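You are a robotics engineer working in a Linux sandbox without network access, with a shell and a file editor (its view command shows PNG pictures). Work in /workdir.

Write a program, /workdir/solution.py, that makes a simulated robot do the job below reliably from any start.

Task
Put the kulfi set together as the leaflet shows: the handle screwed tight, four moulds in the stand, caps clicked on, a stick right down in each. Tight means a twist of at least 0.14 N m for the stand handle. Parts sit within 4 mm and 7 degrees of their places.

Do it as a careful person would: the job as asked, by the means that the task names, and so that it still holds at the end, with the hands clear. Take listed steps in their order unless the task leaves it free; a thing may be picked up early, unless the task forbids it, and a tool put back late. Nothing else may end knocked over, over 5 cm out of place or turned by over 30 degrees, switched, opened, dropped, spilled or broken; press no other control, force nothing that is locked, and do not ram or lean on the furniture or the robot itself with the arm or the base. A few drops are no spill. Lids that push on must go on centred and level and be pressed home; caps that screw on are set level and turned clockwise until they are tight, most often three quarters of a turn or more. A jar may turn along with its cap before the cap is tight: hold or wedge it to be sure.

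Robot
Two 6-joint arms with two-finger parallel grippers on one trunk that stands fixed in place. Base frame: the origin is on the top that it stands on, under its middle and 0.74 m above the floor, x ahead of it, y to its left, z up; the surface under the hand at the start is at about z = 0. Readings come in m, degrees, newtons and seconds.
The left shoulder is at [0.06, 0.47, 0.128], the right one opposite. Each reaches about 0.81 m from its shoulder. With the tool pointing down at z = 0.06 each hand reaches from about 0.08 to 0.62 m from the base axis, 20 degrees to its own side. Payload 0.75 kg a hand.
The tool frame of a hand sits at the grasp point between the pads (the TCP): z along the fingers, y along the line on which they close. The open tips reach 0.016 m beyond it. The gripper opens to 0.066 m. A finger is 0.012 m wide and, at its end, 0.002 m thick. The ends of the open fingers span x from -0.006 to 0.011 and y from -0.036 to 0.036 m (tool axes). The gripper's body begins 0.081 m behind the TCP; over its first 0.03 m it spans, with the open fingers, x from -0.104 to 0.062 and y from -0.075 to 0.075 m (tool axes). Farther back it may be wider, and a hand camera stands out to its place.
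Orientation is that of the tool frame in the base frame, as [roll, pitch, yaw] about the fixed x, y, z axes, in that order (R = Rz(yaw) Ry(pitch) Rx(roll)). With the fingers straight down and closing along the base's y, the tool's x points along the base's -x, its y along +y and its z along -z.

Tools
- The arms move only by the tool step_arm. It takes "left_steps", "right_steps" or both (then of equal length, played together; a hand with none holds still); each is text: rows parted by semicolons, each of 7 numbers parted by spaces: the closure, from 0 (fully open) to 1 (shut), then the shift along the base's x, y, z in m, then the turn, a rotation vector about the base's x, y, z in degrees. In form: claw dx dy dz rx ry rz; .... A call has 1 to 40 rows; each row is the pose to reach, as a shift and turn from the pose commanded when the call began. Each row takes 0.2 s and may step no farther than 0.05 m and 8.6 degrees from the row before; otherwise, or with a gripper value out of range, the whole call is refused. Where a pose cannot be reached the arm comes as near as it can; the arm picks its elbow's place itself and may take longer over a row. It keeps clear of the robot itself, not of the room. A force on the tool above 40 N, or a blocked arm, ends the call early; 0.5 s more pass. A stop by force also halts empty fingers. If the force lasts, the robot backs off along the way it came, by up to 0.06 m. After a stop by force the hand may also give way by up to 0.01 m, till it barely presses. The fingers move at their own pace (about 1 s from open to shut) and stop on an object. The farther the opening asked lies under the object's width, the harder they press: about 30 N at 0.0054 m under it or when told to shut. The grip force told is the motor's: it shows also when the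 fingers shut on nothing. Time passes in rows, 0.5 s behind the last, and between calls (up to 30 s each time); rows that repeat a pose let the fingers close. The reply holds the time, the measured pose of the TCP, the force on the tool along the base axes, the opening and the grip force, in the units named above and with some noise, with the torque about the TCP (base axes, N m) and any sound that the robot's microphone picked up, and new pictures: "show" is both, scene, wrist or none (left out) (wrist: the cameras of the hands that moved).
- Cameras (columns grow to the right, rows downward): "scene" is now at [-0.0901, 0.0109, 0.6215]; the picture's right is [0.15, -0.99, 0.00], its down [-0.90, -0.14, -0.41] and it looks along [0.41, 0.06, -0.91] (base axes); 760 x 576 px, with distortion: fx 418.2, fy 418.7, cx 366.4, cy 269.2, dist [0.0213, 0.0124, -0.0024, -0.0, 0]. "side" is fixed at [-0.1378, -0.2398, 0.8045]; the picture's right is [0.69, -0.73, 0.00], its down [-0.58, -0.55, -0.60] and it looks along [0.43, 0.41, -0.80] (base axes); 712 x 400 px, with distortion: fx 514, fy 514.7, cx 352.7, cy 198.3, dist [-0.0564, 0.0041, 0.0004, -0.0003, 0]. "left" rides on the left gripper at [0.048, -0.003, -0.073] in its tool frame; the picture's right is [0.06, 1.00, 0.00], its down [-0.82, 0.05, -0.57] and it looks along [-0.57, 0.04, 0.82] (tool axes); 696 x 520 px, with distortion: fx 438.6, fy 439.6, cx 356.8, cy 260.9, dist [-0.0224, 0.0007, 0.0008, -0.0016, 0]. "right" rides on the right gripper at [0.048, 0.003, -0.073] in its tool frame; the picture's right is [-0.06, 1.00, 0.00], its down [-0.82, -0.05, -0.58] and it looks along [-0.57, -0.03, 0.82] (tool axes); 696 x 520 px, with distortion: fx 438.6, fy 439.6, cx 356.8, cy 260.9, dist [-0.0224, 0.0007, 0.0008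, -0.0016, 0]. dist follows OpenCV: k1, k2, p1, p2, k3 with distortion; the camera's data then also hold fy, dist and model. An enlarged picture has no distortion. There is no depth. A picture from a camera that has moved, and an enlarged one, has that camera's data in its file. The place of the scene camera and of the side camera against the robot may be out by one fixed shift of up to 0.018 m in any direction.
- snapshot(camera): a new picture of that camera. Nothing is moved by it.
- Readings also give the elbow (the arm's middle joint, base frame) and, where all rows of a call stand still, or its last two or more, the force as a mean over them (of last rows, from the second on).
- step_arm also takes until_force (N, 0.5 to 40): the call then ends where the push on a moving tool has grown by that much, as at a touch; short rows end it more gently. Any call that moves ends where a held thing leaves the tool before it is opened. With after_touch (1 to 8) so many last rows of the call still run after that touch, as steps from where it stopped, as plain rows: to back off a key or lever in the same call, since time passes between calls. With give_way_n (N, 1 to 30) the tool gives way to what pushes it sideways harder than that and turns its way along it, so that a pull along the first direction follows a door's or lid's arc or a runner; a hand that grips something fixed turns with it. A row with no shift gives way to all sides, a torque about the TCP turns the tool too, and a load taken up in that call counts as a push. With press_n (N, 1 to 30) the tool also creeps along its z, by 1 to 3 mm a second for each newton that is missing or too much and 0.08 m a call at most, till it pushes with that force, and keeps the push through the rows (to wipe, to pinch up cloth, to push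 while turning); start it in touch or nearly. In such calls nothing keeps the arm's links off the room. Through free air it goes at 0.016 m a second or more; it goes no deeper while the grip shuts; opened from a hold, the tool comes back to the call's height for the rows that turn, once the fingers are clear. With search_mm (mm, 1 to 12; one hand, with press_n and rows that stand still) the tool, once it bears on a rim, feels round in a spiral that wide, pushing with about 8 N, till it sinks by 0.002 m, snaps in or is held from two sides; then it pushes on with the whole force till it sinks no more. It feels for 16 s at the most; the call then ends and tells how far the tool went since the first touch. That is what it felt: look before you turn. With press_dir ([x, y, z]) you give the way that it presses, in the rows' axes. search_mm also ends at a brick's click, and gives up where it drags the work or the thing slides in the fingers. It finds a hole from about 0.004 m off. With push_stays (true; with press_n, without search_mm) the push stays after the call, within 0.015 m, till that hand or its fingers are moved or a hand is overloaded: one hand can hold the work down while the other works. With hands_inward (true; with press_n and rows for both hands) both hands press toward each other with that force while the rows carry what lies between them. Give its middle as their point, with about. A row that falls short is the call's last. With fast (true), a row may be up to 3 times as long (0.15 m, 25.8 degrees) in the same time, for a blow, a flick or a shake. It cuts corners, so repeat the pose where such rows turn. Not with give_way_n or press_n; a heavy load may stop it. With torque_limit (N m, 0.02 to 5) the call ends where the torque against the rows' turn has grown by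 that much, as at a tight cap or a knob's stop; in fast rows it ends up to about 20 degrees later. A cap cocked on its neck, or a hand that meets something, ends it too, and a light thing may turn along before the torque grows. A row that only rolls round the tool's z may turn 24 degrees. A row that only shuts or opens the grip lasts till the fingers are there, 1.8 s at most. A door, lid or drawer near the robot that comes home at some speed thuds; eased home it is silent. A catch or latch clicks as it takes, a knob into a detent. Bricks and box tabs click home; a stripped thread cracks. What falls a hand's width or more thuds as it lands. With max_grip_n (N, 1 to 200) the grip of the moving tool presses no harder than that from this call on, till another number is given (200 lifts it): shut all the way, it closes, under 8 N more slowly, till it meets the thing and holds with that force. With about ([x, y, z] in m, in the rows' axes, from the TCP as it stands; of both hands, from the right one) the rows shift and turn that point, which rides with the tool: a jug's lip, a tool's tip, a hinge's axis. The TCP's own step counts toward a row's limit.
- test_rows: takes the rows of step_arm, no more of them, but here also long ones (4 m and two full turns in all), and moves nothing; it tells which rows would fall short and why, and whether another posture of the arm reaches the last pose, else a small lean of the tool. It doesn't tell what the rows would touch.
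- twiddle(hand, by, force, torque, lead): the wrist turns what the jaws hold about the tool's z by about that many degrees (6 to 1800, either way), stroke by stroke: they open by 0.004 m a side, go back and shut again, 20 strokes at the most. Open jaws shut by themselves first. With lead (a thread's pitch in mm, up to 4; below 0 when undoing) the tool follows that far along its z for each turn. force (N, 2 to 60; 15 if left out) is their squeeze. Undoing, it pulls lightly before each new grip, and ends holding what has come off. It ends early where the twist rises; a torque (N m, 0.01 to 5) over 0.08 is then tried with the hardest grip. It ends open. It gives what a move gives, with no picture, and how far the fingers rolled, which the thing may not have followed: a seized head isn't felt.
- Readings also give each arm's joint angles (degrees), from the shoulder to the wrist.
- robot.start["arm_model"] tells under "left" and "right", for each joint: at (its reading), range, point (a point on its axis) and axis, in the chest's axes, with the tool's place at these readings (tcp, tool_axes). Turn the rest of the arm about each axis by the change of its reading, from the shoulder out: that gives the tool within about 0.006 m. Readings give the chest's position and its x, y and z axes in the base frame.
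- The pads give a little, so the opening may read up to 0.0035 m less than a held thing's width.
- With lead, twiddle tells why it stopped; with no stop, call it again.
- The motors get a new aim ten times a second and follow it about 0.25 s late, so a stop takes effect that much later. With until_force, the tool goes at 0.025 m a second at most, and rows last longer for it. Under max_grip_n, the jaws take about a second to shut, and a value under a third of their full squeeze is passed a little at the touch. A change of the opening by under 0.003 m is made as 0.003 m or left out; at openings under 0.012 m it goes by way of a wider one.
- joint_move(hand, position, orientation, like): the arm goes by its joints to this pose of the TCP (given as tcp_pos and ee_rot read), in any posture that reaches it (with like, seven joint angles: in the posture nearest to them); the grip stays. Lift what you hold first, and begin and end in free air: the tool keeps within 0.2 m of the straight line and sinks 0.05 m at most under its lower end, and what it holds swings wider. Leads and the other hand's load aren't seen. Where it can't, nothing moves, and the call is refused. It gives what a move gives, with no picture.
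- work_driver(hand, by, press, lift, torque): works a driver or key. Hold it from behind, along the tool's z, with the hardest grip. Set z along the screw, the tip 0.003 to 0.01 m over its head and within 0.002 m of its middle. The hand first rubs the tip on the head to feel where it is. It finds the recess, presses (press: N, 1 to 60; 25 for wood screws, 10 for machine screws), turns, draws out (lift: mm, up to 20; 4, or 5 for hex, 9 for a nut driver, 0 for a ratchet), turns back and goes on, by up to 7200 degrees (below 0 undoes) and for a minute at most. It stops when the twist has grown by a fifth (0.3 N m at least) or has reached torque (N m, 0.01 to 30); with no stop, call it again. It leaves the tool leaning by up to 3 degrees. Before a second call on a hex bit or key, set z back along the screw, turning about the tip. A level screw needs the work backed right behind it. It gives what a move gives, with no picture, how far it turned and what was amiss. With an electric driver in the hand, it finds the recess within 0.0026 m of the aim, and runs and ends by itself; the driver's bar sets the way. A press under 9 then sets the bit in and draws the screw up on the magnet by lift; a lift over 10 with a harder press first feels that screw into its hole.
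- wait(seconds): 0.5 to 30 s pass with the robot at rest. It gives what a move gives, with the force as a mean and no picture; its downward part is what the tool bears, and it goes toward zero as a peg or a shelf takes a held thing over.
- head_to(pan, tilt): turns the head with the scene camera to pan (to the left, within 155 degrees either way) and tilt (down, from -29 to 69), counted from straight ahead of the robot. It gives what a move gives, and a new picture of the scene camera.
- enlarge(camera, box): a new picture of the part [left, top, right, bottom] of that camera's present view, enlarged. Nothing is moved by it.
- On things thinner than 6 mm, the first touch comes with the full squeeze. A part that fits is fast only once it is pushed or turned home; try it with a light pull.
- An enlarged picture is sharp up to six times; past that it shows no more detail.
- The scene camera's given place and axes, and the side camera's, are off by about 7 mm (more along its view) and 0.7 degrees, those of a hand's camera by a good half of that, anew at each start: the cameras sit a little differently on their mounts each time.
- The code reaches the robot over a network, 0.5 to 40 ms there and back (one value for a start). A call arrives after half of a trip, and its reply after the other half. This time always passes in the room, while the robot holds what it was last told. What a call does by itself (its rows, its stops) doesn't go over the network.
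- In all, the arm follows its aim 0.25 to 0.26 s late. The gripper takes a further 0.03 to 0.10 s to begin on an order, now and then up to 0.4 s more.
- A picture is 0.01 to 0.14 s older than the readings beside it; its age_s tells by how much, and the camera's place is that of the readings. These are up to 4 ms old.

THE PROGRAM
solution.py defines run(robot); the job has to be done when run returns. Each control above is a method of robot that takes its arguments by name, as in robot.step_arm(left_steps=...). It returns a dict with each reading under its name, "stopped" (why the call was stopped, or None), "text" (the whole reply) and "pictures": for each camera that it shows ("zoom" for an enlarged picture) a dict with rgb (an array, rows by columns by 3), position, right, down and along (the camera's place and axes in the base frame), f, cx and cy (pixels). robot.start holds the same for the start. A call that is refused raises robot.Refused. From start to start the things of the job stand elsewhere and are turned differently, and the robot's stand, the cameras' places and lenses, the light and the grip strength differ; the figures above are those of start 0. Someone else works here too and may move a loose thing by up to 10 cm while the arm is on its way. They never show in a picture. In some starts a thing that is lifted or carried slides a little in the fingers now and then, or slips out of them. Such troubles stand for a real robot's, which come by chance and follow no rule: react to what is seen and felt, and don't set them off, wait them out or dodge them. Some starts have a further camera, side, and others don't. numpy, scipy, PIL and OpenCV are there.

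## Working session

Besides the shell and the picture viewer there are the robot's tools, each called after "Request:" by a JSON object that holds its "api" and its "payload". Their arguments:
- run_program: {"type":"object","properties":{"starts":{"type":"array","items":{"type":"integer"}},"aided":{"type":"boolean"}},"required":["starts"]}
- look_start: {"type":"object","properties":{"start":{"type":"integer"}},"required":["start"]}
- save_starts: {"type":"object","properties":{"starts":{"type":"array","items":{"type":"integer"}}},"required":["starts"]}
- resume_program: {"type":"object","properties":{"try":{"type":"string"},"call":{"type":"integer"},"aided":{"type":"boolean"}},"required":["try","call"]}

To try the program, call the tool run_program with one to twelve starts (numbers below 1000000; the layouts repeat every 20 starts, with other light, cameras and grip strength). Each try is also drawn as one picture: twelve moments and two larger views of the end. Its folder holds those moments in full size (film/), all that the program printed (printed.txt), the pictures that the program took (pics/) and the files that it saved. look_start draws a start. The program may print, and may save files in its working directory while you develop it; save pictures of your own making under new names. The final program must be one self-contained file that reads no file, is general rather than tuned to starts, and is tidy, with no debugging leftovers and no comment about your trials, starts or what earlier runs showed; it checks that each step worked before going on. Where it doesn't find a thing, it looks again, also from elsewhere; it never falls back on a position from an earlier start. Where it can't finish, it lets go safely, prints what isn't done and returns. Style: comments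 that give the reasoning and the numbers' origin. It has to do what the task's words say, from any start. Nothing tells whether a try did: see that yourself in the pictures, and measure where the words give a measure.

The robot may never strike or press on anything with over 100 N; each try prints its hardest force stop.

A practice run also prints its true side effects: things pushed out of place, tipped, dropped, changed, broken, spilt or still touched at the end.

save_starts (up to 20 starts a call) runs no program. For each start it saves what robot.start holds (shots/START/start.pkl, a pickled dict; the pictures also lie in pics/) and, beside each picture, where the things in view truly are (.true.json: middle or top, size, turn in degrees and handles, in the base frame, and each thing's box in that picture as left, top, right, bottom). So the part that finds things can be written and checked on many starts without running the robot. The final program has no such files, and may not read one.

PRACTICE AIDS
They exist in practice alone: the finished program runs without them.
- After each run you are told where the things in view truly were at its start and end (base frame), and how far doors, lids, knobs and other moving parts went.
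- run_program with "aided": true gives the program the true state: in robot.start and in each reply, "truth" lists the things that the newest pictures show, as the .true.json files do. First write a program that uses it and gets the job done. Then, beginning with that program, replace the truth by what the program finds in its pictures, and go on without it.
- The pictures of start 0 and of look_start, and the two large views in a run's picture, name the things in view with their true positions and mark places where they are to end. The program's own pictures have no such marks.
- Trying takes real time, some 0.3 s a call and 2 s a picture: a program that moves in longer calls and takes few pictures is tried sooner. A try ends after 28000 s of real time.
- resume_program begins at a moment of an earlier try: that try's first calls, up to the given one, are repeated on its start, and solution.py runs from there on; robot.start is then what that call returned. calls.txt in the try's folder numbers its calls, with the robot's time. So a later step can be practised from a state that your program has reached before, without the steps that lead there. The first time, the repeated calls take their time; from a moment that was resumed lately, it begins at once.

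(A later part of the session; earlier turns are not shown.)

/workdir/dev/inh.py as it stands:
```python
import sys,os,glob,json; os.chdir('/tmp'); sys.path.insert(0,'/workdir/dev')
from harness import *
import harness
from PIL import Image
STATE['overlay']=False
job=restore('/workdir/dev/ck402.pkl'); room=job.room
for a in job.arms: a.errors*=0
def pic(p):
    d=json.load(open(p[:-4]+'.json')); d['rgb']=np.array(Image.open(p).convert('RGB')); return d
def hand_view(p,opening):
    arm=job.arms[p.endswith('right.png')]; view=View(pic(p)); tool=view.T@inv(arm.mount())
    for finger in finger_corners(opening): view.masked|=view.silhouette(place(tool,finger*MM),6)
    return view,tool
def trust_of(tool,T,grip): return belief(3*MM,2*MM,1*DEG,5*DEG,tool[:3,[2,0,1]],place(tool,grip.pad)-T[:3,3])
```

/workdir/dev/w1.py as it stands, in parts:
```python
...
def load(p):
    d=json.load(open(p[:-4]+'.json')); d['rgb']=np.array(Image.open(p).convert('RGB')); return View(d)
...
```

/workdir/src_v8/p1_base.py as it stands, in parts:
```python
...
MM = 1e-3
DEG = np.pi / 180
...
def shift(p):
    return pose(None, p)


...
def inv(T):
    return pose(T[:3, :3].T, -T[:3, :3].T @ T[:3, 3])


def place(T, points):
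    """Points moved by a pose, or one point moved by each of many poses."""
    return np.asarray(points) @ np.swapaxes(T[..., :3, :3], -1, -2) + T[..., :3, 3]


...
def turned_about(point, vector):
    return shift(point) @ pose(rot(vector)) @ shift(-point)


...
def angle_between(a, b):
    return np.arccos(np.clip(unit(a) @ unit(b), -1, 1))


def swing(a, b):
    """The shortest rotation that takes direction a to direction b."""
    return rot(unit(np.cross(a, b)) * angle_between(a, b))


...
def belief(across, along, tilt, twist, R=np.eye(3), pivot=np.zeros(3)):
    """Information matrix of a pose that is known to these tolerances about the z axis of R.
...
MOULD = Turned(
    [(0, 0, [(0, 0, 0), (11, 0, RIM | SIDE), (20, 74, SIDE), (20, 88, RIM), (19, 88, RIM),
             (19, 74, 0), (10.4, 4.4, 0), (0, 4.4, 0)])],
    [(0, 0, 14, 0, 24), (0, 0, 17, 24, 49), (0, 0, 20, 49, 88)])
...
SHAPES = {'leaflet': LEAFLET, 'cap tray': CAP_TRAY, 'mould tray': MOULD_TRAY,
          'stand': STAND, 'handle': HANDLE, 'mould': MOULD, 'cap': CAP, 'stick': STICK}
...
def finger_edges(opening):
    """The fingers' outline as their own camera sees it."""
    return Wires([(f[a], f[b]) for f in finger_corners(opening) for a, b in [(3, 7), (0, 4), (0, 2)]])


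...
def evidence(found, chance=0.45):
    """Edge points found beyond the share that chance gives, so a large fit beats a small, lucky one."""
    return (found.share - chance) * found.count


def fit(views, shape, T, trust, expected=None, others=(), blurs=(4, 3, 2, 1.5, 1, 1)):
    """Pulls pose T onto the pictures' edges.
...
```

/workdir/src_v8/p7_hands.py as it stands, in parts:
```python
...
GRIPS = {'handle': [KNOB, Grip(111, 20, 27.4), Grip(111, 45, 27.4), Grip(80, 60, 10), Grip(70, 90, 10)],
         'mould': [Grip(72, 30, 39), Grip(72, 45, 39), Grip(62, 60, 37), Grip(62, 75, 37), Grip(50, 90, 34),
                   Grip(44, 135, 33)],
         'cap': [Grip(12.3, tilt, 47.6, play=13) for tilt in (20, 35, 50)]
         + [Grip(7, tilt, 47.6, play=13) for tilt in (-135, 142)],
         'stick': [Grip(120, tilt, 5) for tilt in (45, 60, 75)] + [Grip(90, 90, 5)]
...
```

```bash
cd /workdir; cat src/p1* | sed -n 230,546p; cat src/p5*
```

```text
    """

    def __init__(self, lines, boxes):
        super().__init__(lines)
        boxes = np.array(boxes) * MM
        self.low, self.high = boxes.min(axis=1), boxes.max(axis=1)
        self.boxes = np.array([list(itertools.product(*box.T)) for box in boxes])
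        self.skin = np.concatenate(self.boxes)
        self.size = np.linalg.norm(self.skin - self.middle, axis=1).max()

    def distance(self, points):
        excess = np.maximum(self.low - points[:, None], points[:, None] - self.high)
        return outside(*np.moveaxis(excess, -1, 0)).min(axis=1)

    def hides(self, eye, points):
        """As for a turned body; a point that only just dips into a box is taken to rest on it."""
        rays = unit(points - eye)[:, None] + 1e-9
        a, b = (self.low - eye) / rays, (self.high - eye) / rays
        enter, leave = np.minimum(a, b).max(axis=2), np.maximum(a, b).min(axis=2)
        reach = np.linalg.norm(points - eye, axis=1)[:, None] - 6 * MM
        return ((0 < enter) & (enter < leave) & (enter < reach)).any(axis=1)


def frame_lines(x, y, z, corner=0):
    """The sides of a level rectangle with these half sizes, less its rounded corners."""
    return np.array([[(-x + corner, side * y, z), (x - corner, side * y, z)] for side in (1, -1)]
                    + [[(side * x, -y + corner, z), (side * x, y - corner, z)] for side in (1, -1)], float)


def tray_with(x, y, lines, boxes):
    """A tray of these half sizes and what is built on it. Its floor is 4 mm thick, its rim 5 by 12 mm."""
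    rims = ([[(-x, side * y, 0), (x, side * (y - 5), 12)] for side in (1, -1)]
            + [[(side * x, -y, 0), (side * (x - 5), y, 12)] for side in (1, -1)])
    return Furniture([*frame_lines(x, y, 1, 12), *frame_lines(x, y, 11, 12), *lines],
                     [[(-x, -y, 0), (x, y, 4)], *rims, *boxes])


# The parts' sizes, in mm, were measured by fitting these profiles to close pictures from many
# sides. Each part's z is its axis, pointing up once it is in its place, from z = 0 at its foot.
RINGS = [(51 * np.cos(a), 51 * np.sin(a)) for a in np.array([45, 135, 225, 315]) * DEG]
STAND = Turned(
    [(0, 0, [(75.7, 0, RIM), (75.7, 4, RIM), (9, 4, RIM | SIDE), (9, 50, 0), (13, 50, 0),
             (13, 54, RIM), (3, 54, SIDE), (3, 62, 0), (2, 63, RIM), (0, 63, 0)])]
    + [(x, y, [(18.1, 50, RIM), (22.3, 50, RIM), (22.3, 53.4, 0), (22, 54, RIM), (19.1, 54, RIM),
               (18.1, 53.2, 0), (18.1, 50, 0)]) for x, y in RINGS]
    + [(x, y, [(17.6, 4, RIM), (17.6, 9, RIM), (15.8, 9, RIM), (12.8, 6, 0), (12.8, 4, RIM)])
       for x, y in RINGS],
    [(0, 0, 76, 0, 9), (0, 0, 13, 0, 54), (0, 0, 3, 54, 63)]
    + [(x * share, y * share, radius, 50, 54) for x, y in RINGS for share, radius in ((1, 22.3), (0.4, 6))])
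HANDLE = Turned(
    [(0, 0, [(0, 0, 0), (9.5, 0, RIM | SIDE), (9.5, 11.6, RIM), (5, 16.2, RIM | SIDE), (5, 100, 0),
             (13.7, 103, RIM | SIDE), (13.7, 119, 0), (12.1, 121, RIM), (0, 121, 0)])],
    [(0, 0, 9.5, 0, 16), (0, 0, 5, 16, 100), (0, 0, 14, 100, 121)])
MOULD = Turned(
    [(0, 0, [(0, 0, 0), (11, 0, RIM | SIDE), (20, 74, SIDE), (20, 88, RIM), (19, 88, RIM),
             (19, 74, 0), (10.4, 4.4, 0), (0, 4.4, 0)])],
    [(0, 0, 14, 0, 24), (0, 0, 17, 24, 49), (0, 0, 20, 49, 88)])
CAP = Turned(
    [(0, 0, [(3.3, 11, RIM), (21, 11, 0), (21, 0, RIM), (23.8, 0, RIM | SIDE), (23.8, 12.9, 0),
             (22.9, 14, RIM), (7.7, 14, RIM | SIDE), (7.7, 22, RIM), (5.4, 22, RIM), (3.3, 15, 0),
             (3.3, 11, 0)])],
    [(0, 0, 24, 0, 14), (0, 0, 8, 14, 22)])
STICK = Turned(
    [(0, 0, [(0, 0, 0), (1.7, 0, RIM), (2.5, 1.5, SIDE), (2.5, 133.5, 0), (1.7, 135, RIM),
             (0, 135, 0)])],
    [(0, 0, 2.5, 0, 135)])
# One tray carries a block with four holes for the sticks and a peg for the handle, the other a
# pair of cradles for each mould.
HOLES, PEG = [(x, -65) for x in (-95, -50, -5, 40)], (98, -65)
CRADLES = [(x, y) for x in (-64, 64) for y in (-40, 40)]
CAP_TRAY = tray_with(135, 115, frame_lines(87.5, 15.5, 36) + (-27.5, -65, 0),
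                     [[(-115, -80.5, 0), (60, -49.5, 36)], [(95, -68, 0), (101, -62, 16)]])
MOULD_TRAY = tray_with(135, 95, [], [[(x + along - 3, y - half, 0), (x + along + 3, y + half, 26)]
                                     for x, y in CRADLES for along, half in ((-30.5, 25), (34.5, 32))])
# The leaflet is found by its outline and the lines between its drawings.
LEAFLET = Furniture([[(0, y, low), (0, y, high)] for y, low, high in (
    (-210, 0, 290), (210, 0, 290), (101, 7, 269), (0, 138, 269), (-101, 138, 269), (-50, 7, 138))]
    + [[(0, -202, z), (0, 202, z)] for z in (0, 138, 269)], [[(-2, -212, -5), (42, 212, 305)]])
SHAPES = {'leaflet': LEAFLET, 'cap tray': CAP_TRAY, 'mould tray': MOULD_TRAY,
          'stand': STAND, 'handle': HANDLE, 'mould': MOULD, 'cap': CAP, 'stick': STICK}
# Where the parts end up, in mm in the stand's frame, in the order of the leaflet's steps.
SEATS = {'handle': [(0, 0, 54)], 'mould': [(x, y, 4) for x, y in RINGS],
         'cap': [(x, y, 82) for x, y in RINGS], 'stick': [(x, y, 8.4) for x, y in RINGS]}


def finger_corners(opening):
    """Corners of both fingers in the tool's frame, in mm: per finger its tip, waist and root.

    The tip and the waist were fitted to the hand cameras' pictures at several openings.
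    """
    levels = [(15, -0.6, 9.3, 0, 1.4), (-25, -15.1, 17.3, 4, 19.3), (-50, -23, 23, 4, 24)]
    return np.array([[(x, side * (opening / 2 / MM - 0.4 + y), z) for z, x0, x1, y0, y1 in levels
                      for x in (x0, x1) for y in (y0, y1)] for side in (1, -1)])


def finger_edges(opening):
    """The fingers' outline as their own camera sees it."""
    return Wires([(f[a], f[b]) for f in finger_corners(opening) for a, b in [(3, 7), (0, 4), (0, 2)]])


class Part:
    """One thing of the set: where it is, and whether a hand holds it or it is in its place."""

    def __init__(self, kind, T):
        self.kind, self.shape, self.T = kind, SHAPES[kind], T
        self.arm = self.grip = None     # the arm that holds it, and how
        self.seat = None        # which of its kind's seats it has on the stand, once it is there
        self.fast = False       # whether it is also screwed or clicked home, where that is needed
        self.stray = None       # until it has been seen from close by: the picture that showed it astray

    def centre(self):
        return place(self.T, self.shape.middle)

    def is_like(self, other):
        return (self.kind == other.kind and np.linalg.norm(self.centre() - other.centre()) < 8 * MM
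                and abs(self.T[:3, 2] @ other.T[:3, 2]) > np.cos(12 * DEG))

    def sits_on(self, seat):
        """Whether it is in a seat of this pose. Until driven home, caps and handle rest 3 to 5 mm high."""
        off = self.centre() - place(seat, self.shape.middle)
        return np.hypot(*off[:2]) < 6 * MM and abs(off[2]) < 7 * MM and angle_between(self.T[:3, 2], Z) < 7 * DEG


# ---------------------------------------------------------------------------------------------
# Seeing: a shape's edges are drawn into a picture and slid onto the edges found there
# ---------------------------------------------------------------------------------------------

def in_sight(eye, points, parts):
    """Which of the points none of the parts hides from the eye."""
    shown, rays = np.ones(len(points), bool), unit(points - eye)
    for part in parts:
        near = shown & (np.linalg.norm(np.cross(rays, part.centre() - eye), axis=1) < part.shape.size)
        if near.any():
            local = inv(part.T)
            shown[near] = ~part.shape.hides(place(local, eye), place(local, points[near]))
    return shown


class View:
    """A picture without its distortion, and the pose T of the camera that took it."""

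    def __init__(self, picture, T=None):
        self.f = np.array([picture['f'], picture.get('fy', picture['f'])])
        self.c = np.array([picture['cx'], picture['cy']])
        self.size = np.array(picture['rgb'].shape[1::-1])
        rgb = picture['rgb']
        if 'dist' in picture:
            K = np.array([[self.f[0], 0, self.c[0]], [0, self.f[1], self.c[1]], [0, 0, 1]])
            maps = cv2.initUndistortRectifyMap(K, np.array(picture['dist'], float), None, K,
                                               tuple(map(int, self.size)), cv2.CV_32FC1)
            rgb = cv2.remap(rgb, *maps, cv2.INTER_CUBIC, borderMode=cv2.BORDER_REPLICATE)
        self.rgb = cv2.GaussianBlur(rgb.astype(np.float32), (0, 0), 0.6)
        self.T = camera_pose(picture) if T is None else T
        self.masked = np.zeros(rgb.shape[:2], bool)     # pixels hidden by the robot itself
        self.changed = None                             # pixels that differ from an earlier picture
        self.maps = {}

    def pixels(self, points):
        local = place(inv(self.T), points)
        return local[..., :2] / np.maximum(local[..., 2:], 5 * MM) * self.f + self.c

    def rays(self, pixels):
        flat = (np.asarray(pixels) - self.c) / self.f
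        return np.concatenate([flat, np.ones_like(flat[..., :1])], axis=-1) @ self.T[:3, :3].T

    def on_level(self, pixels, height):
        rays = self.rays(pixels)
        return self.T[:3, 3] + rays * (height - self.T[2, 3]) / rays[..., 2:]

    def pixel_size(self, point):
        return np.linalg.norm(point - self.T[:3, 3]) / self.f[0]

    def inside(self, pixels, border=4):
        return ((pixels > border) & (pixels < self.size - 1 - border)).all(axis=-1)

    def silhouette(self, points, margin=0):
        """The pixels that the convex body with these corners covers."""
        hull = cv2.convexHull(np.clip(self.pixels(points), -8000, 8000).astype(np.int32))
        covered = cv2.fillConvexPoly(np.zeros(self.masked.shape, np.uint8), hull, 1)
        return cv2.polylines(covered, [hull], True, 1, 2 * margin + 1) > 0

    def at(self, image, points):
        columns, rows = self.pixels(points).astype(int).T
        return image[rows, columns]

    def shows(self, points, others):
        """Which points are in the picture, and hidden neither by the robot nor by the other parts."""
        shown = self.inside(self.pixels(points))
        shown[shown] = ~self.at(self.masked, points[shown])
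        shown[shown] = in_sight(self.T[:3, 3], points[shown], others)
        return shown

    def outline(self, shape, T, others=(), spacing=4):
        """The shape's edge points that this picture shows, their pixels and the edges' normals."""
        step = spacing * self.pixel_size(place(T, shape.middle))
        points, tangents = shape.edges(place(inv(T), self.T[:3, 3]), step)
        points, tangents = place(T, points), tangents @ T[:3, :3].T
        pixels = self.pixels(points)
        along = (self.pixels(points + 0.1 * step * tangents) - pixels) / (0.1 * spacing)
        # A foreshortened edge keeps fewer of its points.
        kept = np.diff(np.linalg.norm(along, axis=1).clip(max=1).cumsum().round(), prepend=0) > 0
        kept[kept] = self.shows(points[kept], others)
        return points[kept], pixels[kept], unit(along[kept])[:, ::-1] * (1, -1)

    def focused(self, region):
        """A copy with all edges blurred away but those in and near this region."""
        solid = (cv2.blur(region.astype(np.float32), (5, 5)) > 0.5).astype(np.float32)
        near = cv2.GaussianBlur(cv2.dilate(solid, np.ones((25, 25))), (0, 0), 3)
        view = copy.copy(self)
        view.rgb, view.maps = cv2.blendLinear(self.rgb, cv2.blur(self.rgb, (41, 41)), near, 1 - near), {}
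        return view

    def match(self, pixels, normals, blur):
        """How far along each normal the picture's edge lies, and how sure that is (0 to 1).

        All edges within a few `blur` pixels get a vote, so none has to be chosen too early.
        """
        reach = max(3, 2.5 * blur) + 2
        offsets = np.arange(-reach, reach + 0.1, 0.5)
        profile = 0
        for aside in (-1.5, 0, 1.5):
            at = (pixels + aside * normals[:, ::-1] * (1, -1))[:, None] + offsets[:, None] * normals[:, None]
            profile += cv2.remap(self.rgb, at.astype(np.float32), None, cv2.INTER_LINEAR,
                                 borderMode=cv2.BORDER_REPLICATE) / 3
        slope = np.linalg.norm(profile[:, 2:] - profile[:, :-2], axis=2)
        a, b, c = slope[:, :-2], slope[:, 1:-1], slope[:, 2:]
        peak = (b > a) & (b >= c)
        where = offsets[2:-2] + 0.25 * peak * (a - c) / np.minimum(a - 2 * b + c, -1e-6)
        # A slope of 8 grey levels a pixel counts half: the grain stays well under that.
        votes = peak * b ** 2 / (b ** 2 + 8 ** 2) * np.exp(-0.5 * (where / blur) ** 2)
        total = votes.sum(axis=1)
        return (votes * where).sum(axis=1) / (total + 1e-9), total / (total + 0.2)

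    def edge_maps(self, shrink):
        """For eight directions, how much edge of that direction each pixel has over its surround."""
        if shrink not in self.maps:
            small = cv2.resize(self.rgb, None, fx=1 / shrink, fy=1 / shrink, interpolation=cv2.INTER_AREA)
            gx, gy = (cv2.Sobel(small, cv2.CV_32F, *order, scale=0.25) for order in ((1, 0), (0, 1)))
            xx, xy, yy = (gx * gx).sum(axis=2), (gx * gy).sum(axis=2), (gy * gy).sum(axis=2)
            self.maps[shrink] = []
            for a in np.arange(8) * np.pi / 8:
                share = np.cos(a) ** 2 * xx + np.sin(2 * a) * xy + np.sin(a) ** 2 * yy
                edge = (share / (xx + yy + 1e-6)) ** 4 * (xx + yy) / (xx + yy + 15 ** 2)
                edge = cv2.GaussianBlur(edge.astype(np.float32), (0, 0), 1)
                self.maps[shrink].append(edge - cv2.GaussianBlur(edge, (0, 0), 6))
        return self.maps[shrink]


def camera_pose(picture):
    axes = np.array([picture['right'], picture['down'], picture['along']], float).T
    return pose(Rotation.from_matrix(axes).as_matrix(), picture['position'])


def slide(view, shape, guesses, reach, others=(), level=True, shrink=2):
    """Slides each guessed pose up to `reach` pixels to where it meets the most edges: merit and pose.

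    A slid pose keeps its height if `level`, else it swings round the camera.
    """
    k = int(reach / shrink) + 1
    maps = [np.pad(edge, k + 1) for edge in view.edge_maps(shrink)]
    for T in guesses:
        _, pixels, normals = view.outline(shape, T, others, spacing=4 * shrink)
        if len(pixels) < 10:
            yield 0, T
            continue
        directions = np.round(np.arctan2(normals[:, 1], normals[:, 0]) * 8 / np.pi).astype(int) % 8
        total = np.zeros((2 * k + 1, 2 * k + 1), np.float32)
        for (u, v), d in zip(np.round((pixels + 0.5) / shrink + 0.5).astype(int), directions):
            total += maps[d][v:v + 2 * k + 1, u:u + 2 * k + 1]
        middle, eye = place(T, shape.middle), view.T[:3, 3]
        pixel = view.pixels(middle) + (np.array(np.unravel_index(total.argmax(), total.shape)[::-1]) - k) * shrink
        if level:
            move = shift(view.on_level(pixel, middle[2]) - middle)
        else:
            move = shift(eye) @ pose(swing(middle - eye, view.rays(pixel))) @ shift(-eye)
        yield total.max() / np.sqrt(len(pixels)), move @ T     # what chance gives grows with the root


def search(*arguments, **options):
    """The slid poses, the best first."""
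    return [T for _, T in sorted(slide(*arguments, **options), key=first, reverse=True)]


# A fitted pose, the share of its edge points that were found, and the number of these points.
Fit = collections.namedtuple('Fit', 'T share count')


def evidence(found, chance=0.45):
    """Edge points found beyond the share that chance gives, so a large fit beats a small, lucky one."""
    return (found.share - chance) * found.count


def fit(views, shape, T, trust, expected=None, others=(), blurs=(4, 3, 2, 1.5, 1, 1)):
    """Pulls pose T onto the pictures' edges.

    `trust` is the information matrix that holds it to the expected pose (T itself if not given).
    """
    expected = T if expected is None else expected
    for blur in np.repeat(blurs, 2):
        H, g, weights = trust.copy(), trust @ gap(T, expected), []
        for view in views:
            points, pixels, normals = view.outline(shape, T, others)
            if len(points) < 5:
                continue
            miss, weight = view.match(pixels, normals, blur)
            local = place(inv(view.T), points)
            slant = -(normals * local[:, :2]).sum(axis=1) / local[:, 2]
            push = view.f[0] / local[:, 2:] * np.c_[normals, slant] @ view.T[:3, :3].T
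            J = np.c_[push, np.cross(points - T[:3, 3], push)]
            weights.append(weight)
            weight = weight / (2 * blur) ** 2       # neighbouring points err together
            H += J.T @ (J * weight[:, None])
            g += J.T @ (weight * miss)
        if sum(map(len, weights)) < 15:
            return Fit(T, 0.0, 0)
        T, weights = nudge(T, np.linalg.solve(H, g)), np.concatenate(weights)
    return Fit(T, weights.mean(), len(weights))


# ---------------------------------------------------------------------------------------------
# Finding things on the table: colour tells roughly where, edges tell exactly what and how
# ---------------------------------------------------------------------------------------------

def lying(height, slope=0):
    """On its side along x, its foot's middle at this height (mm) and its axis rising by the slope."""
    return pose(rot((90 - slope) * DEG * Y), height * MM * Z)


def stands_up(T):
    return abs(T[2, 2]) > 0.95


def each_way(rests, degrees):
    return [spin(a * DEG) @ T for T in rests for a in ([0] if stands_up(T) else degrees)]


def leaning(shape, slope):
    """With its lower end on the ground and its axis rising by the slope."""
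    return lifted(lying(0, slope), -place(lying(0, slope), shape.skin)[:, 2].min())


# The ways in which a part can come to rest on a flat top follow from its profile.
RESTS = {'handle': [np.eye(4), lying(9.5, 2.3)], 'mould': [lying(11, 7), np.eye(4), lying(88, -90)],
         'cap': [np.eye(4), lying(23.8), lying(22, -90)], 'stick': [lying(2.5)]}
LIES = {kind: each_way(rests, range(0, 360, 10)) for kind, rests in RESTS.items()}
LIES['stick'] = each_way(RESTS['stick'], range(0, 180, 4))
LIES['stand'] = [spin(a * DEG) for a in range(0, 360, 10)]
LIES['cap tray'] = [spin(a * DEG) for a in range(0, 360, 4)]
LIES['mould tray'] = [spin(a * DEG) for a in range(-88, 89, 4)]
LIES['leaflet'] = each_way([lying(3, 60)], range(-21, 22, 3))
# A part that was dropped may also have come to lean on something.
LEANS = {kind: each_way([leaning(SHAPES[kind], slope) for slope in slopes], range(0, 360, step))
         for kind, slopes, step in (('handle', (-45, -20, 25, 50), 10), ('mould', (-45, -20, 30, 55), 12),
                                    ('cap', (-64, 35, 65), 30), ('stick', (15, 35, 60), 5))}
# Each thing's own colour comes first, then those of what it may carry or show inside.
COLOURS = {'cap tray': ('wood', 'red'), 'mould tray': ('wood', 'steel'), 'stand': ('steel', 'red'),
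           'handle': ('black',), 'mould': ('steel', 'black'), 'cap': ('red',), 'stick': ('wood',)}


def colour_cues(view, ground):
    """Where the picture has each colour. Judging against the table takes out light and colour cast."""
    table = view.pixels(ground[ground[:, 2] == 0])
    table = table[view.inside(table)].astype(int)
    if len(table) < 20:
        raise Trouble('the table is out of sight')
    red, green, blue = np.moveaxis((view.rgb + 1) / np.median(view.rgb[table[:, 1], table[:, 0]], axis=0), 2, 0)
    cues = {'steel': (blue > 1.07 * red) & (green > 0.3), 'black': (red < 0.42) & (red < 1.25 * blue),
            'red': red > 1.9 * green, 'wood': (red > 1.25 * blue) & (red < 1.9 * green)}
    return {colour: cue & ~view.masked for colour, cue in cues.items()}


def places_by_colour(view, shape, rests, ground, cue, count):
    """For each way to rest, the few places where the shape would cover most of the cue."""
    # Only a patch of about the shape's size counts, not a whole wall of that colour.
    near, wide = (cv2.blur(cue.astype(np.float32), (int(size / view.pixel_size(ground.mean(axis=0))) | 1,) * 2)
                  for size in (GRID, 3 * shape.size))
    cue = near - wide
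    skin = shape.skin[np.linspace(0, len(shape.skin) - 1, 23).astype(int)]
    for rest in rests:
        rest = shift(-place(rest, shape.middle) * (1, 1, 0)) @ rest
        pixels = view.pixels(ground[:, None] + place(rest, shape.middle + 0.9 * (skin - shape.middle)))
        cover = cv2.remap(cue, pixels.astype(np.float32), None, cv2.INTER_NEAREST).mean(axis=1)
        for _ in range(count):
            best = cover.argmax()
            if cover[best] > 0.1:
                yield shift(ground[best]) @ rest
            cover[np.linalg.norm(ground - ground[best], axis=1) < 35 * MM] = 0


def recognise(view, shape, T, others=(), across=10 * MM):
    """Fits a thing that rests about as T says: its height and slope hold, its place and turn less."""
    trust = belief(across, 3 * MM, 2 * DEG, 8 * DEG, pivot=T[:3, :3] @ shape.middle)
    return fit([view], shape, T, trust, others=others, blurs=(6, 4, 3, 2, 1.5, 1))


def find(view, shape, guesses, reach, others, count):
    """Slides the guesses up to `reach` and fits the likeliest; the best comes first."""
    if not guesses:
        return []
    pixels = reach / view.pixel_size(np.mean(guesses, axis=0)[:3, 3])
    found, tried = [], []
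    for T in search(view, shape, guesses, pixels, others, shrink=4 if shape.size > 120 * MM else 2):
        middle = place(T, shape.middle)
        if sum(np.linalg.norm(middle - other) < 25 * MM for other in tried) < 4 and len(tried) < 4 * count + 8:
            tried.append(middle)
            found.append(recognise(view, shape, T, others, min(reach, 10 * MM)))
    return sorted(found, key=evidence, reverse=True)


def confirm(view, shape, guesses, others):
    """The best fit where a thing is expected. Sliding may be led astray, so the first guess is also tried as it is."""
    trust = belief(2 * MM, 2 * MM, 2 * DEG, 2 * DEG, pivot=guesses[0][:3, :3] @ shape.middle)
    unslid = fit([view], shape, guesses[0], trust, others=others, blurs=(2.5, 2, 1.5, 1))
    return max([unslid, *find(view, shape, guesses, 4 * MM, others, 1)], key=evidence)


def triangulate(views, shape, T, others, possible):
    """A part's pose from several pictures, when T is how it seemed to lie in the first of them.

    One picture leaves open how far off the part is, and how it slopes towards that camera.
    """
    middle = place(T, shape.middle)
    ray = unit(middle - views[0].T[:3, 3])
    across = unit(np.cross(ray, T[:3, 2]))
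    turned = [turned_about(middle, slope * DEG * across) @ T for slope in range(0, 360, 10)]
    guesses = [shift((height * MM - place(U, shape.skin)[:, 2].min()) / ray[2] * ray) @ U
               for U in turned for height in range(0, 101, 10)]
    slid = [list(slide(view, shape, guesses, 14, others, level=False)) for view in views]
    merits = np.sum([[merit for merit, _ in row] for row in slid], axis=0)

    def ranked(guesses):
        """Fits as free as these find some 60 % of their edges by chance."""
        fits = [fit(views, shape, U, belief(10 * MM, 10 * MM, 10 * DEG, 10 * DEG, pivot=U[:3, :3] @ shape.middle),
                    others=others, blurs=(8, 6, 4, 3, 2, 1.5)) for U in guesses]
        return sorted(fits, key=lambda found: (possible(found.T), evidence(found, 0.6)), reverse=True)

    order = np.argsort(-merits)
    likeliest = [*order[:4], *itertools.islice((i for i in order[4:] if possible(guesses[i])), 4)]
    fits = ranked([T] + [row[i][1] for row in slid[1:] for i in likeliest])
    # Only its ends tell where a long thing lies along its axis, and they pull from close by alone.
    return ranked([found.T @ shift(along * shape.height * Z) for found in fits[:2]
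                   for along in np.linspace(-0.24, 0.24, 9)])[0]
```

```bash
cd /workdir; ls runs/043_start442/pics | grep png | sed -n '/^3[89]/p;/^4/p' | tr '\n' ' '; cat mont.py; P=runs/043_start442/pics; python3 mont.py /tmp/m1.png 3 600 $(ls $P/40[0-9]_right.png $P/41[0-9]_right.png $P/415_zoom.png $P/42[0-9]_right.png | sort | tail -9)
```

```text
381_left.png 393_left.png 399_right.png 403_right.png 411_right.png 414_right.png 415_zoom.png 430_right.png 433_zoom.png 434_zoom.png 435_zoom.png 436_zoom.png 437_zoom.png 438_zoom.png 442_left.png 449_right.png 453_right.png 457_right.png 464_left.png 470_right.png 474_right.png 478_zoom.png 479_zoom.png 480_zoom.png 481_zoom.png 482_zoom.png 483_zoom.png 487_left.png 493_right.png 498_right.png import sys, cv2, numpy as np
# usage: mont.py out cols cellw files...
out, cols, w = sys.argv[1], int(sys.argv[2]), int(sys.argv[3])
ims = [cv2.imread(f) for f in sys.argv[4:]]
ims = [cv2.resize(i, (w, int(i.shape[0]*w/i.shape[1])), interpolation=cv2.INTER_AREA) for i in ims]
h = max(i.shape[0] for i in ims)
ims = [np.vstack([i, np.zeros((h-i.shape[0], w, 3), np.uint8)]) for i in ims]
for i, f in zip(ims, sys.argv[4:]):
    cv2.putText(i, f.split('/')[-1][:-4], (4, 14), cv2.FONT_HERSHEY_SIMPLEX, 0.45, (0, 255, 255), 1)
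while len(ims) % cols: ims.append(np.zeros((h, w, 3), np.uint8))
cv2.imwrite(out, np.vstack([np.hstack(ims[r:r+cols]) for r in range(0, len(ims), cols)]))ls: cannot access 'runs/043_start442/pics/42[0-9]_right.png': No such file or directory
```

View /tmp/m1.png

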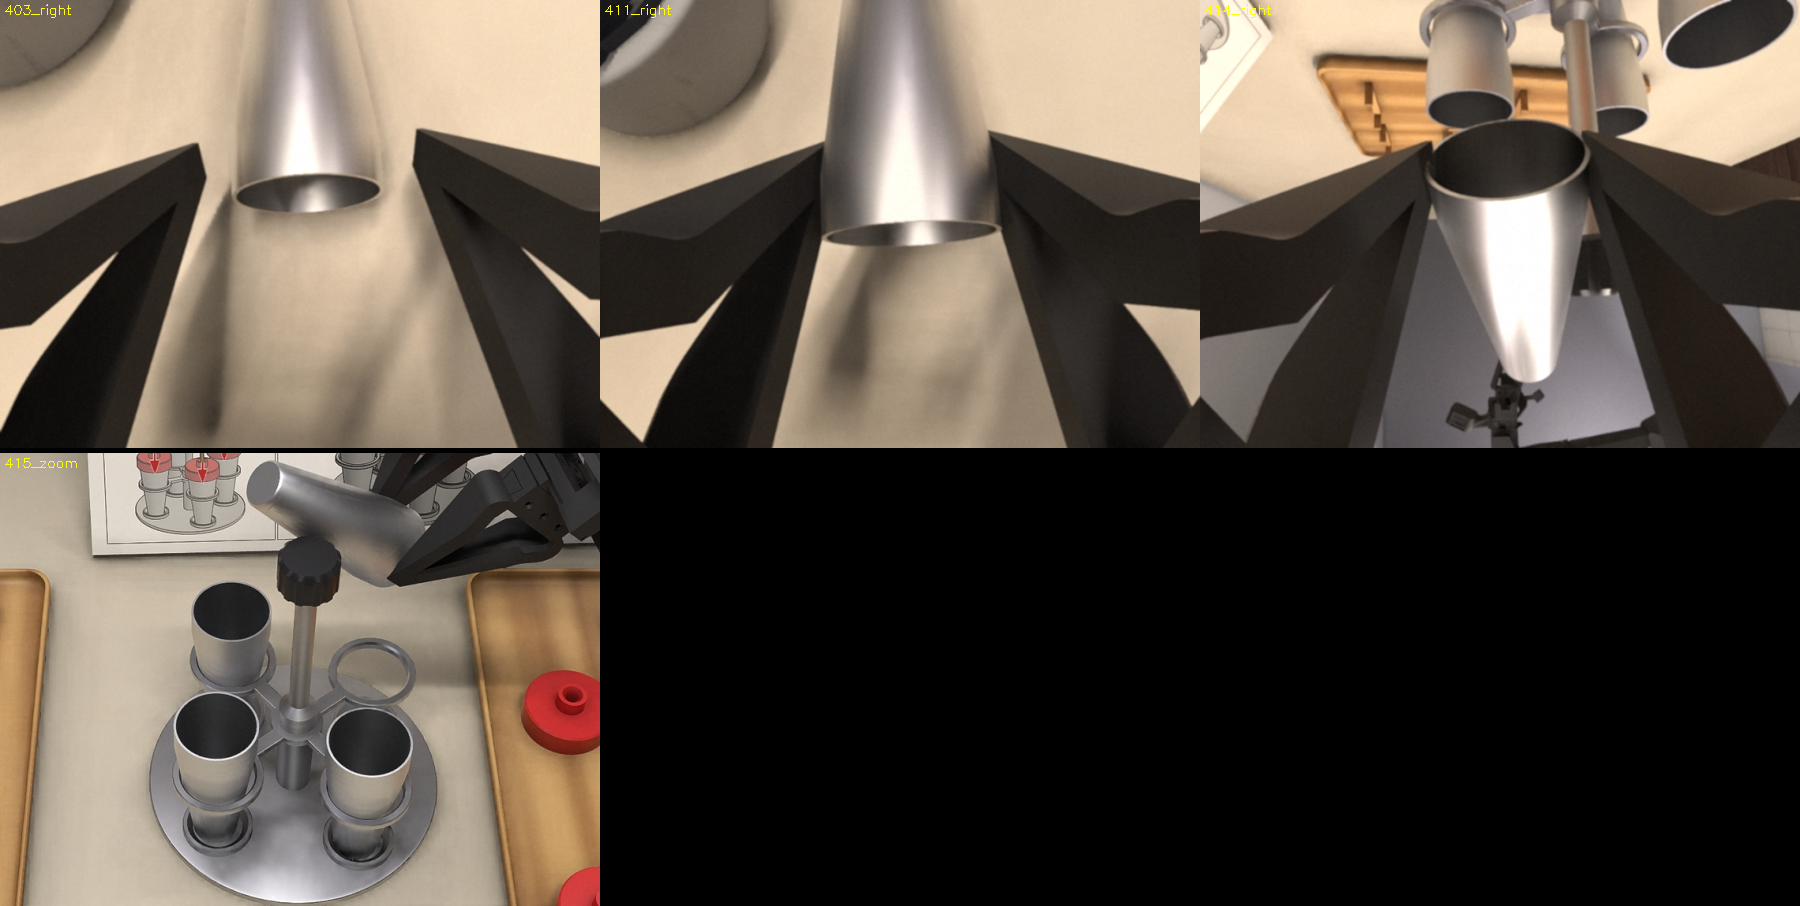

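```bash
cd /workdir; cat > dev/samples.py <<'EOF'
exec(open('/workdir/dev/inh.py').read())
import pickle,time
out=[]
for run in sys.argv[2:]:
    calls=[l.split() for l in open(f'/workdir/runs/{run}/calls.txt')]
    for p in sorted(glob.glob(f'/workdir/runs/{run}/pics/*_[lr]*t.png')):
        try: view0,tool=hand_view(p,0.066)
        except Exception as e: continue
        best=None
        for kind in GRIPS:
            view,tool=None,None
            for grip in GRIPS[kind]:
                if view is None: view,tool=hand_view(p,grip.width-1*MM)
                T=tool@grip.in_hand
                f=fit([view],SHAPES[kind],T,trust_of(tool,T,grip),blurs=(6,4,3,2,1.5))
                if best is None or evidence(f)>evidence(best[0]): best=(f,kind,GRIPS[kind].index(grip),tool)
        f,kind,gi,tool=best
        # fingers must be at that opening
        view,tool=hand_view(p,0.066); view.masked[:]=False
        ff=fit([view],finger_edges(GRIPS[kind][gi].width-1*MM),tool,belief(1*MM,1*MM,0.5*DEG,0.5*DEG),blurs=(6,4,3,2))
        if f.share>0.66 and f.count>40 and ff.share>0.5:
            out.append((p,kind,gi,inv(tool)@f.T,f.share,f.count)); print(p[-32:],kind,gi,round(f.share,2),f.count,round(ff.share,2),flush=True)
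pickle.dump(out,open(sys.argv[1],'wb'))
EOF
(timeout 280 python3 dev/samples.py /tmp/s1.pkl 043_start440 043_start442 > /tmp/s1.txt 2>&1 &) ; time timeout 280 python3 dev/samples.py /tmp/s2.pkl 043_start443 043_start445 > /tmp/s2.txt 2>&1; cat /tmp/s1.txt | head -50; wc -l /tmp/s2.txt; sed -n '/def look/,/return/p' src/p2_arm.py; sed -n '/^def belief/,/return/p' src/p1_base.py
```

```text
/043_start440/pics/086_right.png mould 1 0.68 232 0.75
/043_start440/pics/090_right.png mould 1 0.67 233 0.77
s/043_start440/pics/129_left.png handle 0 0.71 149 0.72
s/043_start440/pics/132_left.png handle 0 0.69 148 0.79
s/043_start440/pics/134_left.png handle 0 0.69 148 0.79
s/043_start440/pics/143_left.png handle 0 0.7 152 0.8
s/043_start440/pics/145_left.png handle 0 0.72 152 0.8
s/043_start440/pics/170_left.png handle 0 0.74 153 0.68
s/043_start440/pics/192_left.png handle 0 0.72 153 0.72
s/043_start440/pics/214_left.png handle 0 0.71 159 0.65
s/043_start440/pics/237_left.png handle 0 0.7 165 0.67
s/043_start440/pics/260_left.png handle 0 0.74 158 0.67
s/043_start440/pics/279_left.png handle 0 0.67 150 0.67
s/043_start440/pics/303_left.png mould 3 0.78 144 0.79
s/043_start440/pics/306_left.png mould 3 0.82 144 0.54
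s/043_start440/pics/336_left.png mould 2 0.81 140 0.81
s/043_start440/pics/339_left.png mould 2 0.79 138 0.8
s/043_start440/pics/366_left.png mould 2 0.79 143 0.81
s/043_start440/pics/369_left.png mould 2 0.79 138 0.8
s/043_start440/pics/395_left.png mould 2 0.75 140 0.82
s/043_start440/pics/398_left.png mould 2 0.78 138 0.83
s/043_start440/pics/436_left.png cap 0 0.76 289 0.66
s/043_start440/pics/447_left.png cap 0 0.76 297 0.63
s/043_start440/pics/535_left.png cap 0 0.78 286 0.6
s/043_start440/pics/538_left.png cap 0 0.8 289 0.8
s/043_start440/pics/540_left.png cap 0 0.8 287 0.78
s/043_start440/pics/582_left.png cap 1 0.81 247 0.61
s/043_start440/pics/585_left.png cap 1 0.82 250 0.61
s/043_start440/pics/587_left.png cap 1 0.82 249 0.61
s/043_start440/pics/593_left.png cap 1 0.83 250 0.61
s/043_start440/pics/707_left.png stick 0 0.83 79 0.81
s/043_start440/pics/710_left.png stick 0 0.84 79 0.78
s/043_start440/pics/742_left.png stick 0 0.82 77 0.81
s/043_start440/pics/745_left.png stick 0 0.83 77 0.8
70 /tmp/s2.txt
    def look(self):
        """A picture from this hand's camera, with its own fingers left out."""
        self.link.call('wait', seconds=0.5)     # pictures lag behind the readings, so the arm has to be at rest
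        picture = self.link.call('snapshot', camera=self.side)['pictures'][self.side]
        tool = self.tool()
        view = View(picture, tool @ self.mount())
        for finger in finger_corners(self.opening()):
            view.masked |= view.silhouette(place(tool, finger * MM), 6)
        return view
def belief(across, along, tilt, twist, R=np.eye(3), pivot=np.zeros(3)):
    """Information matrix of a pose that is known to these tolerances about the z axis of R.

    The shifts are those of the pivot, a point given from the pose's origin in base axes.
    """
    at_pivot = np.eye(6)
    at_pivot[:3, 3:] = np.cross(np.eye(3), pivot).T
    axes = np.kron(np.eye(2), R.T) @ at_pivot
    return axes.T @ np.diag(np.array([across, across, along, tilt, tilt, twist]) ** -2.0) @ axes
real	1m58.364s
user	1m56.895s
sys	0m0.585s
```

```bash
cd /workdir; cat > dev/swing.py <<'EOF'
exec(open('/workdir/dev/inh.py').read())
import pickle,time
def searched(view,shape,tool,grip,expected,drops,turns):
    pad=place(tool,grip.pad)
    trust=belief(3*MM,0.7*MM,1*DEG,5*DEG,tool[:3,[2,0,1]],pad-expected[:3,3])
    out=[]
    for d in drops:
        for t in turns:
            T=turned_about(pad,t*DEG*tool[:3,1])@shift(d*MM*expected[:3,2])@expected
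            tr=belief(3*MM,0.7*MM,1*DEG,5*DEG,tool[:3,[2,0,1]],pad-T[:3,3])
            out.append((fit([view],shape,T,tr,blurs=(8,6,4,3,2,1.5)),d,t))
    return out
def refine(view,shape,tool,grip,T):
    tr=belief(3*MM,0.7*MM,1*DEG,5*DEG,tool[:3,[2,0,1]],place(tool,grip.pad)-T[:3,3])
    return fit([view],shape,T,tr,blurs=(8,6,4,3,2,1.5))
if __name__=='__main__':
    S=pickle.load(open('/tmp/s1.pkl','rb'))
    s=[x for x in S if x[0].endswith('442/pics/411_right.png')][0]
    grip=GRIPS['mould'][1]
    view,tool=hand_view('/workdir/runs/043_start442/pics/414_right.png',0.038)
    expected=tool@s[3]
    t0=time.time()
    R=searched(view,MOULD,tool,grip,expected,range(-28,15,7),range(-168,181,14))
    print(time.time()-t0)
    for f,d,t in sorted(R,key=lambda r:-evidence(r[0]))[:10]:
        g=refine(view,MOULD,tool,grip,f.T); h=refine(view,MOULD,tool,grip,g.T)
        print(d,t,round(f.share,2),f.count,round(evidence(f)),'->',round(g.share,2),g.count,round(h.share,2),h.count,round(angle_between(h.T[:3,2],expected[:3,2])/DEG), (place(inv(h.T),place(tool,grip.pad))/MM).round())
EOF
python3 dev/swing.py; grep 442 /tmp/s1.txt
```

```text
Traceback (most recent call last):
  File "/workdir/dev/swing.py", line 18, in <module>
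    s=[x for x in S if x[0].endswith('442/pics/411_right.png')][0]
      ~~~~~~~~~~~~~~~~~~~~~~~~~~~~~~~~~~~~~~~~~~~~~~~~~~~~~~~~~^^^
IndexError: list index out of range
```

```bash
cd /workdir; cat /tmp/s1.txt | tail -n +35; sed -i "s#s=\[x for x in S.*#view,tool=hand_view('/workdir/runs/043_start442/pics/411_right.png',0.038); s=[0,0,0,inv(tool)@refine(view,MOULD,tool,GRIPS['mould'][1],tool@GRIPS['mould'][1].in_hand).T]#" dev/swing.py; python3 dev/swing.py
```

```text
4.219178676605225
-7 -140 0.71 248 64 -> 0.81 248 0.81 249 132 [ 3.  0. 83.]
-7 -126 0.69 248 60 -> 0.81 249 0.81 250 132 [ 3.  0. 83.]
-14 -14 0.7 219 56 -> 0.72 216 0.73 217 10 [ 1.  0. 91.]
-14 14 0.66 206 43 -> 0.67 204 0.67 206 14 [ 4. -1. 84.]
-28 28 0.62 234 41 -> 0.62 227 0.63 222 24 [ -5.  -2. 101.]
-7 14 0.65 204 40 -> 0.67 204 0.67 206 14 [ 4. -1. 84.]
-14 -126 0.57 237 29 -> 0.81 248 0.81 250 132 [ 3.  0. 83.]
-21 -14 0.55 239 25 -> 0.56 239 0.56 242 18 [ 7.  0. 90.]
-28 14 0.55 222 23 -> 0.57 222 0.57 221 15 [ -2.  -0. 105.]
-14 28 0.68 96 22 -> 0.69 96 0.7 96 23 [ 0. -1. 87.]
```

```bash
cd /workdir; cat > dev/swing2.py <<'EOF'
__name__='x'
exec(open('/workdir/dev/swing.py').read())
S=pickle.load(open(sys.argv[1],'rb'))
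rng=np.random.default_rng(1)
def err(T,U,grip,tool):
    return round(angle_between(T[:3,2],U[:3,2])/DEG), round(np.linalg.norm(T[:3,3]-U[:3,3])/MM)
seen=collections.Counter()
for p,kind,gi,in_hand,share,count in S:
    key=(p.split('/')[-3],kind)
    seen[key]+=1
    if seen[key]%2==0 or (kind=='handle' and seen[key]>5): continue
    grip=GRIPS[kind][gi]; shape=SHAPES[kind]
    view,tool=hand_view(p,grip.width-1*MM); true=tool@in_hand
    R=searched(view,shape,tool,grip,true,range(-28,15,7),range(-168,181,14))
    top=sorted(R,key=lambda r:-evidence(r[0]))
    wrong=[r for r in top if angle_between(r[0].T[:3,2],true[:3,2])>12*DEG][:4]
    ref=[refine(view,shape,tool,grip,r[0].T) for r in wrong]
    ref=[f for f in ref if angle_between(f.T[:3,2],true[:3,2])>8*DEG]
    print(p[-24:],kind,gi,f'true {share:.2f}/{count}',' '.join(f'{f.share:.2f}/{f.count}@{err(f.T,true,grip,tool)[0]}' for f in ref),flush=True)
EOF
(timeout 400 python3 dev/swing2.py /tmp/s1.pkl > /tmp/o1.txt 2>&1 &) ; timeout 400 python3 dev/swing2.py /tmp/s2.pkl > /tmp/o2.txt 2>&1; cat /tmp/o1.txt /tmp/o2.txt
```

```text
rt440/pics/086_right.png mould 1 true 0.68/232 0.62/220@18 0.61/231@10 0.63/222@17 0.70/117@52
art440/pics/129_left.png handle 0 true 0.71/149 0.59/212@83 0.59/180@74 0.59/185@70 0.61/155@168
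art440/pics/134_left.png handle 0 true 0.69/148 0.65/158@67 0.66/162@68 0.59/199@82 0.66/133@57
art440/pics/145_left.png handle 0 true 0.72/152 0.65/157@67 0.67/136@172 0.65/164@169 0.66/126@174
art440/pics/303_left.png mould 3 true 0.78/144 0.69/139@13 0.63/147@20 0.63/126@15 0.51/304@41
art440/pics/336_left.png mould 2 true 0.81/140 0.55/253@24 0.58/170@13 0.54/154@31
art440/pics/366_left.png mould 2 true 0.79/143 0.63/160@10 0.57/257@22 0.62/132@15
art440/pics/395_left.png mould 2 true 0.75/140 0.61/256@23 0.70/142@15 0.70/124@16
art440/pics/436_left.png cap 0 true 0.76/289 0.56/227@81 0.54/235@16 0.49/178@33 0.51/265@97
art440/pics/535_left.png cap 0 true 0.78/286 0.60/229@83 0.51/124@150 0.53/252@168 0.51/308@99
art440/pics/540_left.png cap 0 true 0.80/287 0.70/230@84 0.69/235@85 0.56/120@153 0.59/275@67
art440/pics/585_left.png cap 1 true 0.82/250 0.59/275@167 0.56/301@173 0.55/309@91 0.56/309@91
art440/pics/593_left.png cap 1 true 0.83/250 0.65/242@55 0.58/297@13 0.54/311@92 0.63/238@57
art440/pics/707_left.png stick 0 true 0.83/79 0.79/85@19 0.80/85@20 0.80/81@19 0.80/82@19
art440/pics/742_left.png stick 0 true 0.82/77 0.78/87@13 0.81/75@13 0.80/85@13 0.81/71@13
rt443/pics/000_right.png mould 1 true 0.70/235 0.76/243@174 0.62/257@160 0.75/123@68 0.77/119@60
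rt443/pics/101_right.png handle 2 true 0.73/138 0.75/149@19 0.60/163@12 0.56/175@23 0.65/148@31
art443/pics/207_left.png handle 0 true 0.76/160 0.56/136@138 0.78/34@30 0.78/33@40 0.78/33@40
art443/pics/301_left.png mould 3 true 0.72/137 0.65/126@11 0.54/116@15
art443/pics/331_left.png mould 3 true 0.77/137 0.63/139@17 0.63/144@22 0.57/123@14
art443/pics/389_left.png mould 2 true 0.71/139 0.57/143@14 0.53/118@16 0.53/152@36
rt443/pics/428_right.png cap 1 true 0.74/285 0.61/227@83 0.62/227@83 0.41/180@33 0.47/255@156
rt443/pics/480_right.png cap 1 true 0.82/248 0.56/284@12 0.54/265@75 0.51/285@161 0.52/316@53
rt443/pics/489_right.png cap 1 true 0.82/249 0.55/307@17 0.57/238@49 0.55/307@17 0.52/311@52
art443/pics/531_left.png cap 0 true 0.73/303 0.62/243@85 0.62/242@85 0.62/242@85 0.57/246@88
art443/pics/542_left.png cap 0 true 0.75/304 0.61/240@85 0.61/240@85 0.61/240@85 0.50/302@109
rt443/pics/629_right.png stick 0 true 0.80/82 0.82/84@14 0.79/87@13 0.81/84@15 0.82/81@14
rt443/pics/639_right.png stick 0 true 0.85/78 0.84/84@14 0.83/85@15 0.84/79@15 0.84/77@15
rt443/pics/673_right.png stick 0 true 0.83/79 0.83/83@13 0.80/87@14 0.83/77@14 0.83/77@14
art443/pics/712_left.png stick 0 true 0.78/82 0.77/84@30 0.75/96@14 0.78/77@11 0.71/96@31
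rt443/pics/737_right.png stick 6 true 0.72/91 0.76/86@23 0.76/87@15 0.77/76@78 0.77/87@23
rt443/pics/746_right.png stick 0 true 0.84/74 0.83/80@80 0.83/81@80 0.83/80@80 0.83/80@80
rt445/pics/098_right.png handle 2 true 0.74/145 0.70/135@21 0.64/171@102 0.61/156@101 0.63/148@17
art445/pics/131_left.png handle 0 true 0.78/159 0.61/112@162 0.54/208@86 0.54/187@80 0.57/99@163
art445/pics/137_left.png handle 0 true 0.76/159 0.54/178@117 0.80/33@30 0.80/33@30 0.79/34@40
art445/pics/315_left.png mould 3 true 0.79/131 0.57/259@19 0.55/238@33 0.56/120@15 0.58/123@15
art445/pics/346_left.png mould 3 true 0.80/137 0.68/135@10 0.63/138@16 0.63/100@13
art445/pics/380_left.png mould 2 true 0.80/133 0.52/242@27 0.60/121@9 0.52/146@13 0.55/136@27
art445/pics/410_left.png mould 2 true 0.78/134 0.55/249@26 0.61/263@18
art445/pics/450_left.png cap 0 true 0.76/305 0.51/236@82 0.52/241@83 0.50/240@17 0.41/181@33
art445/pics/455_left.png cap 0 true 0.79/310 0.68/245@86 0.59/315@163 0.62/256@90 0.58/254@85
art445/pics/544_left.png cap 0 true 0.76/303 0.59/241@85 0.55/244@84 0.57/237@85 0.46/226@32
art445/pics/551_left.png cap 0 true 0.77/303 0.66/241@85 0.63/244@87 0.53/237@166 0.52/201@144
rt445/pics/599_right.png cap 2 true 0.80/237 0.61/136@170 0.59/235@174 0.55/299@26 0.58/268@166
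rt445/pics/604_right.png cap 2 true 0.81/238 0.56/260@172 0.57/236@173 0.51/292@24 0.56/195@14
rt445/pics/614_right.png cap 2 true 0.81/237 0.57/262@172 0.57/236@173 0.49/287@42 0.58/297@24
art445/pics/665_left.png stick 0 true 0.83/75 0.82/85@16 0.82/86@15 0.82/79@16 0.82/80@16
art445/pics/698_left.png stick 0 true 0.83/77 0.82/85@15 0.82/85@14 0.82/79@14 0.82/78@14
rt445/pics/732_right.png stick 4 true 0.81/72 0.82/78@17 0.81/83@17 0.81/79@17 0.81/78@17
art445/pics/769_left.png stick 0 true 0.82/75 0.77/85@23 0.77/86@22 0.76/84@22 0.76/87@31
```

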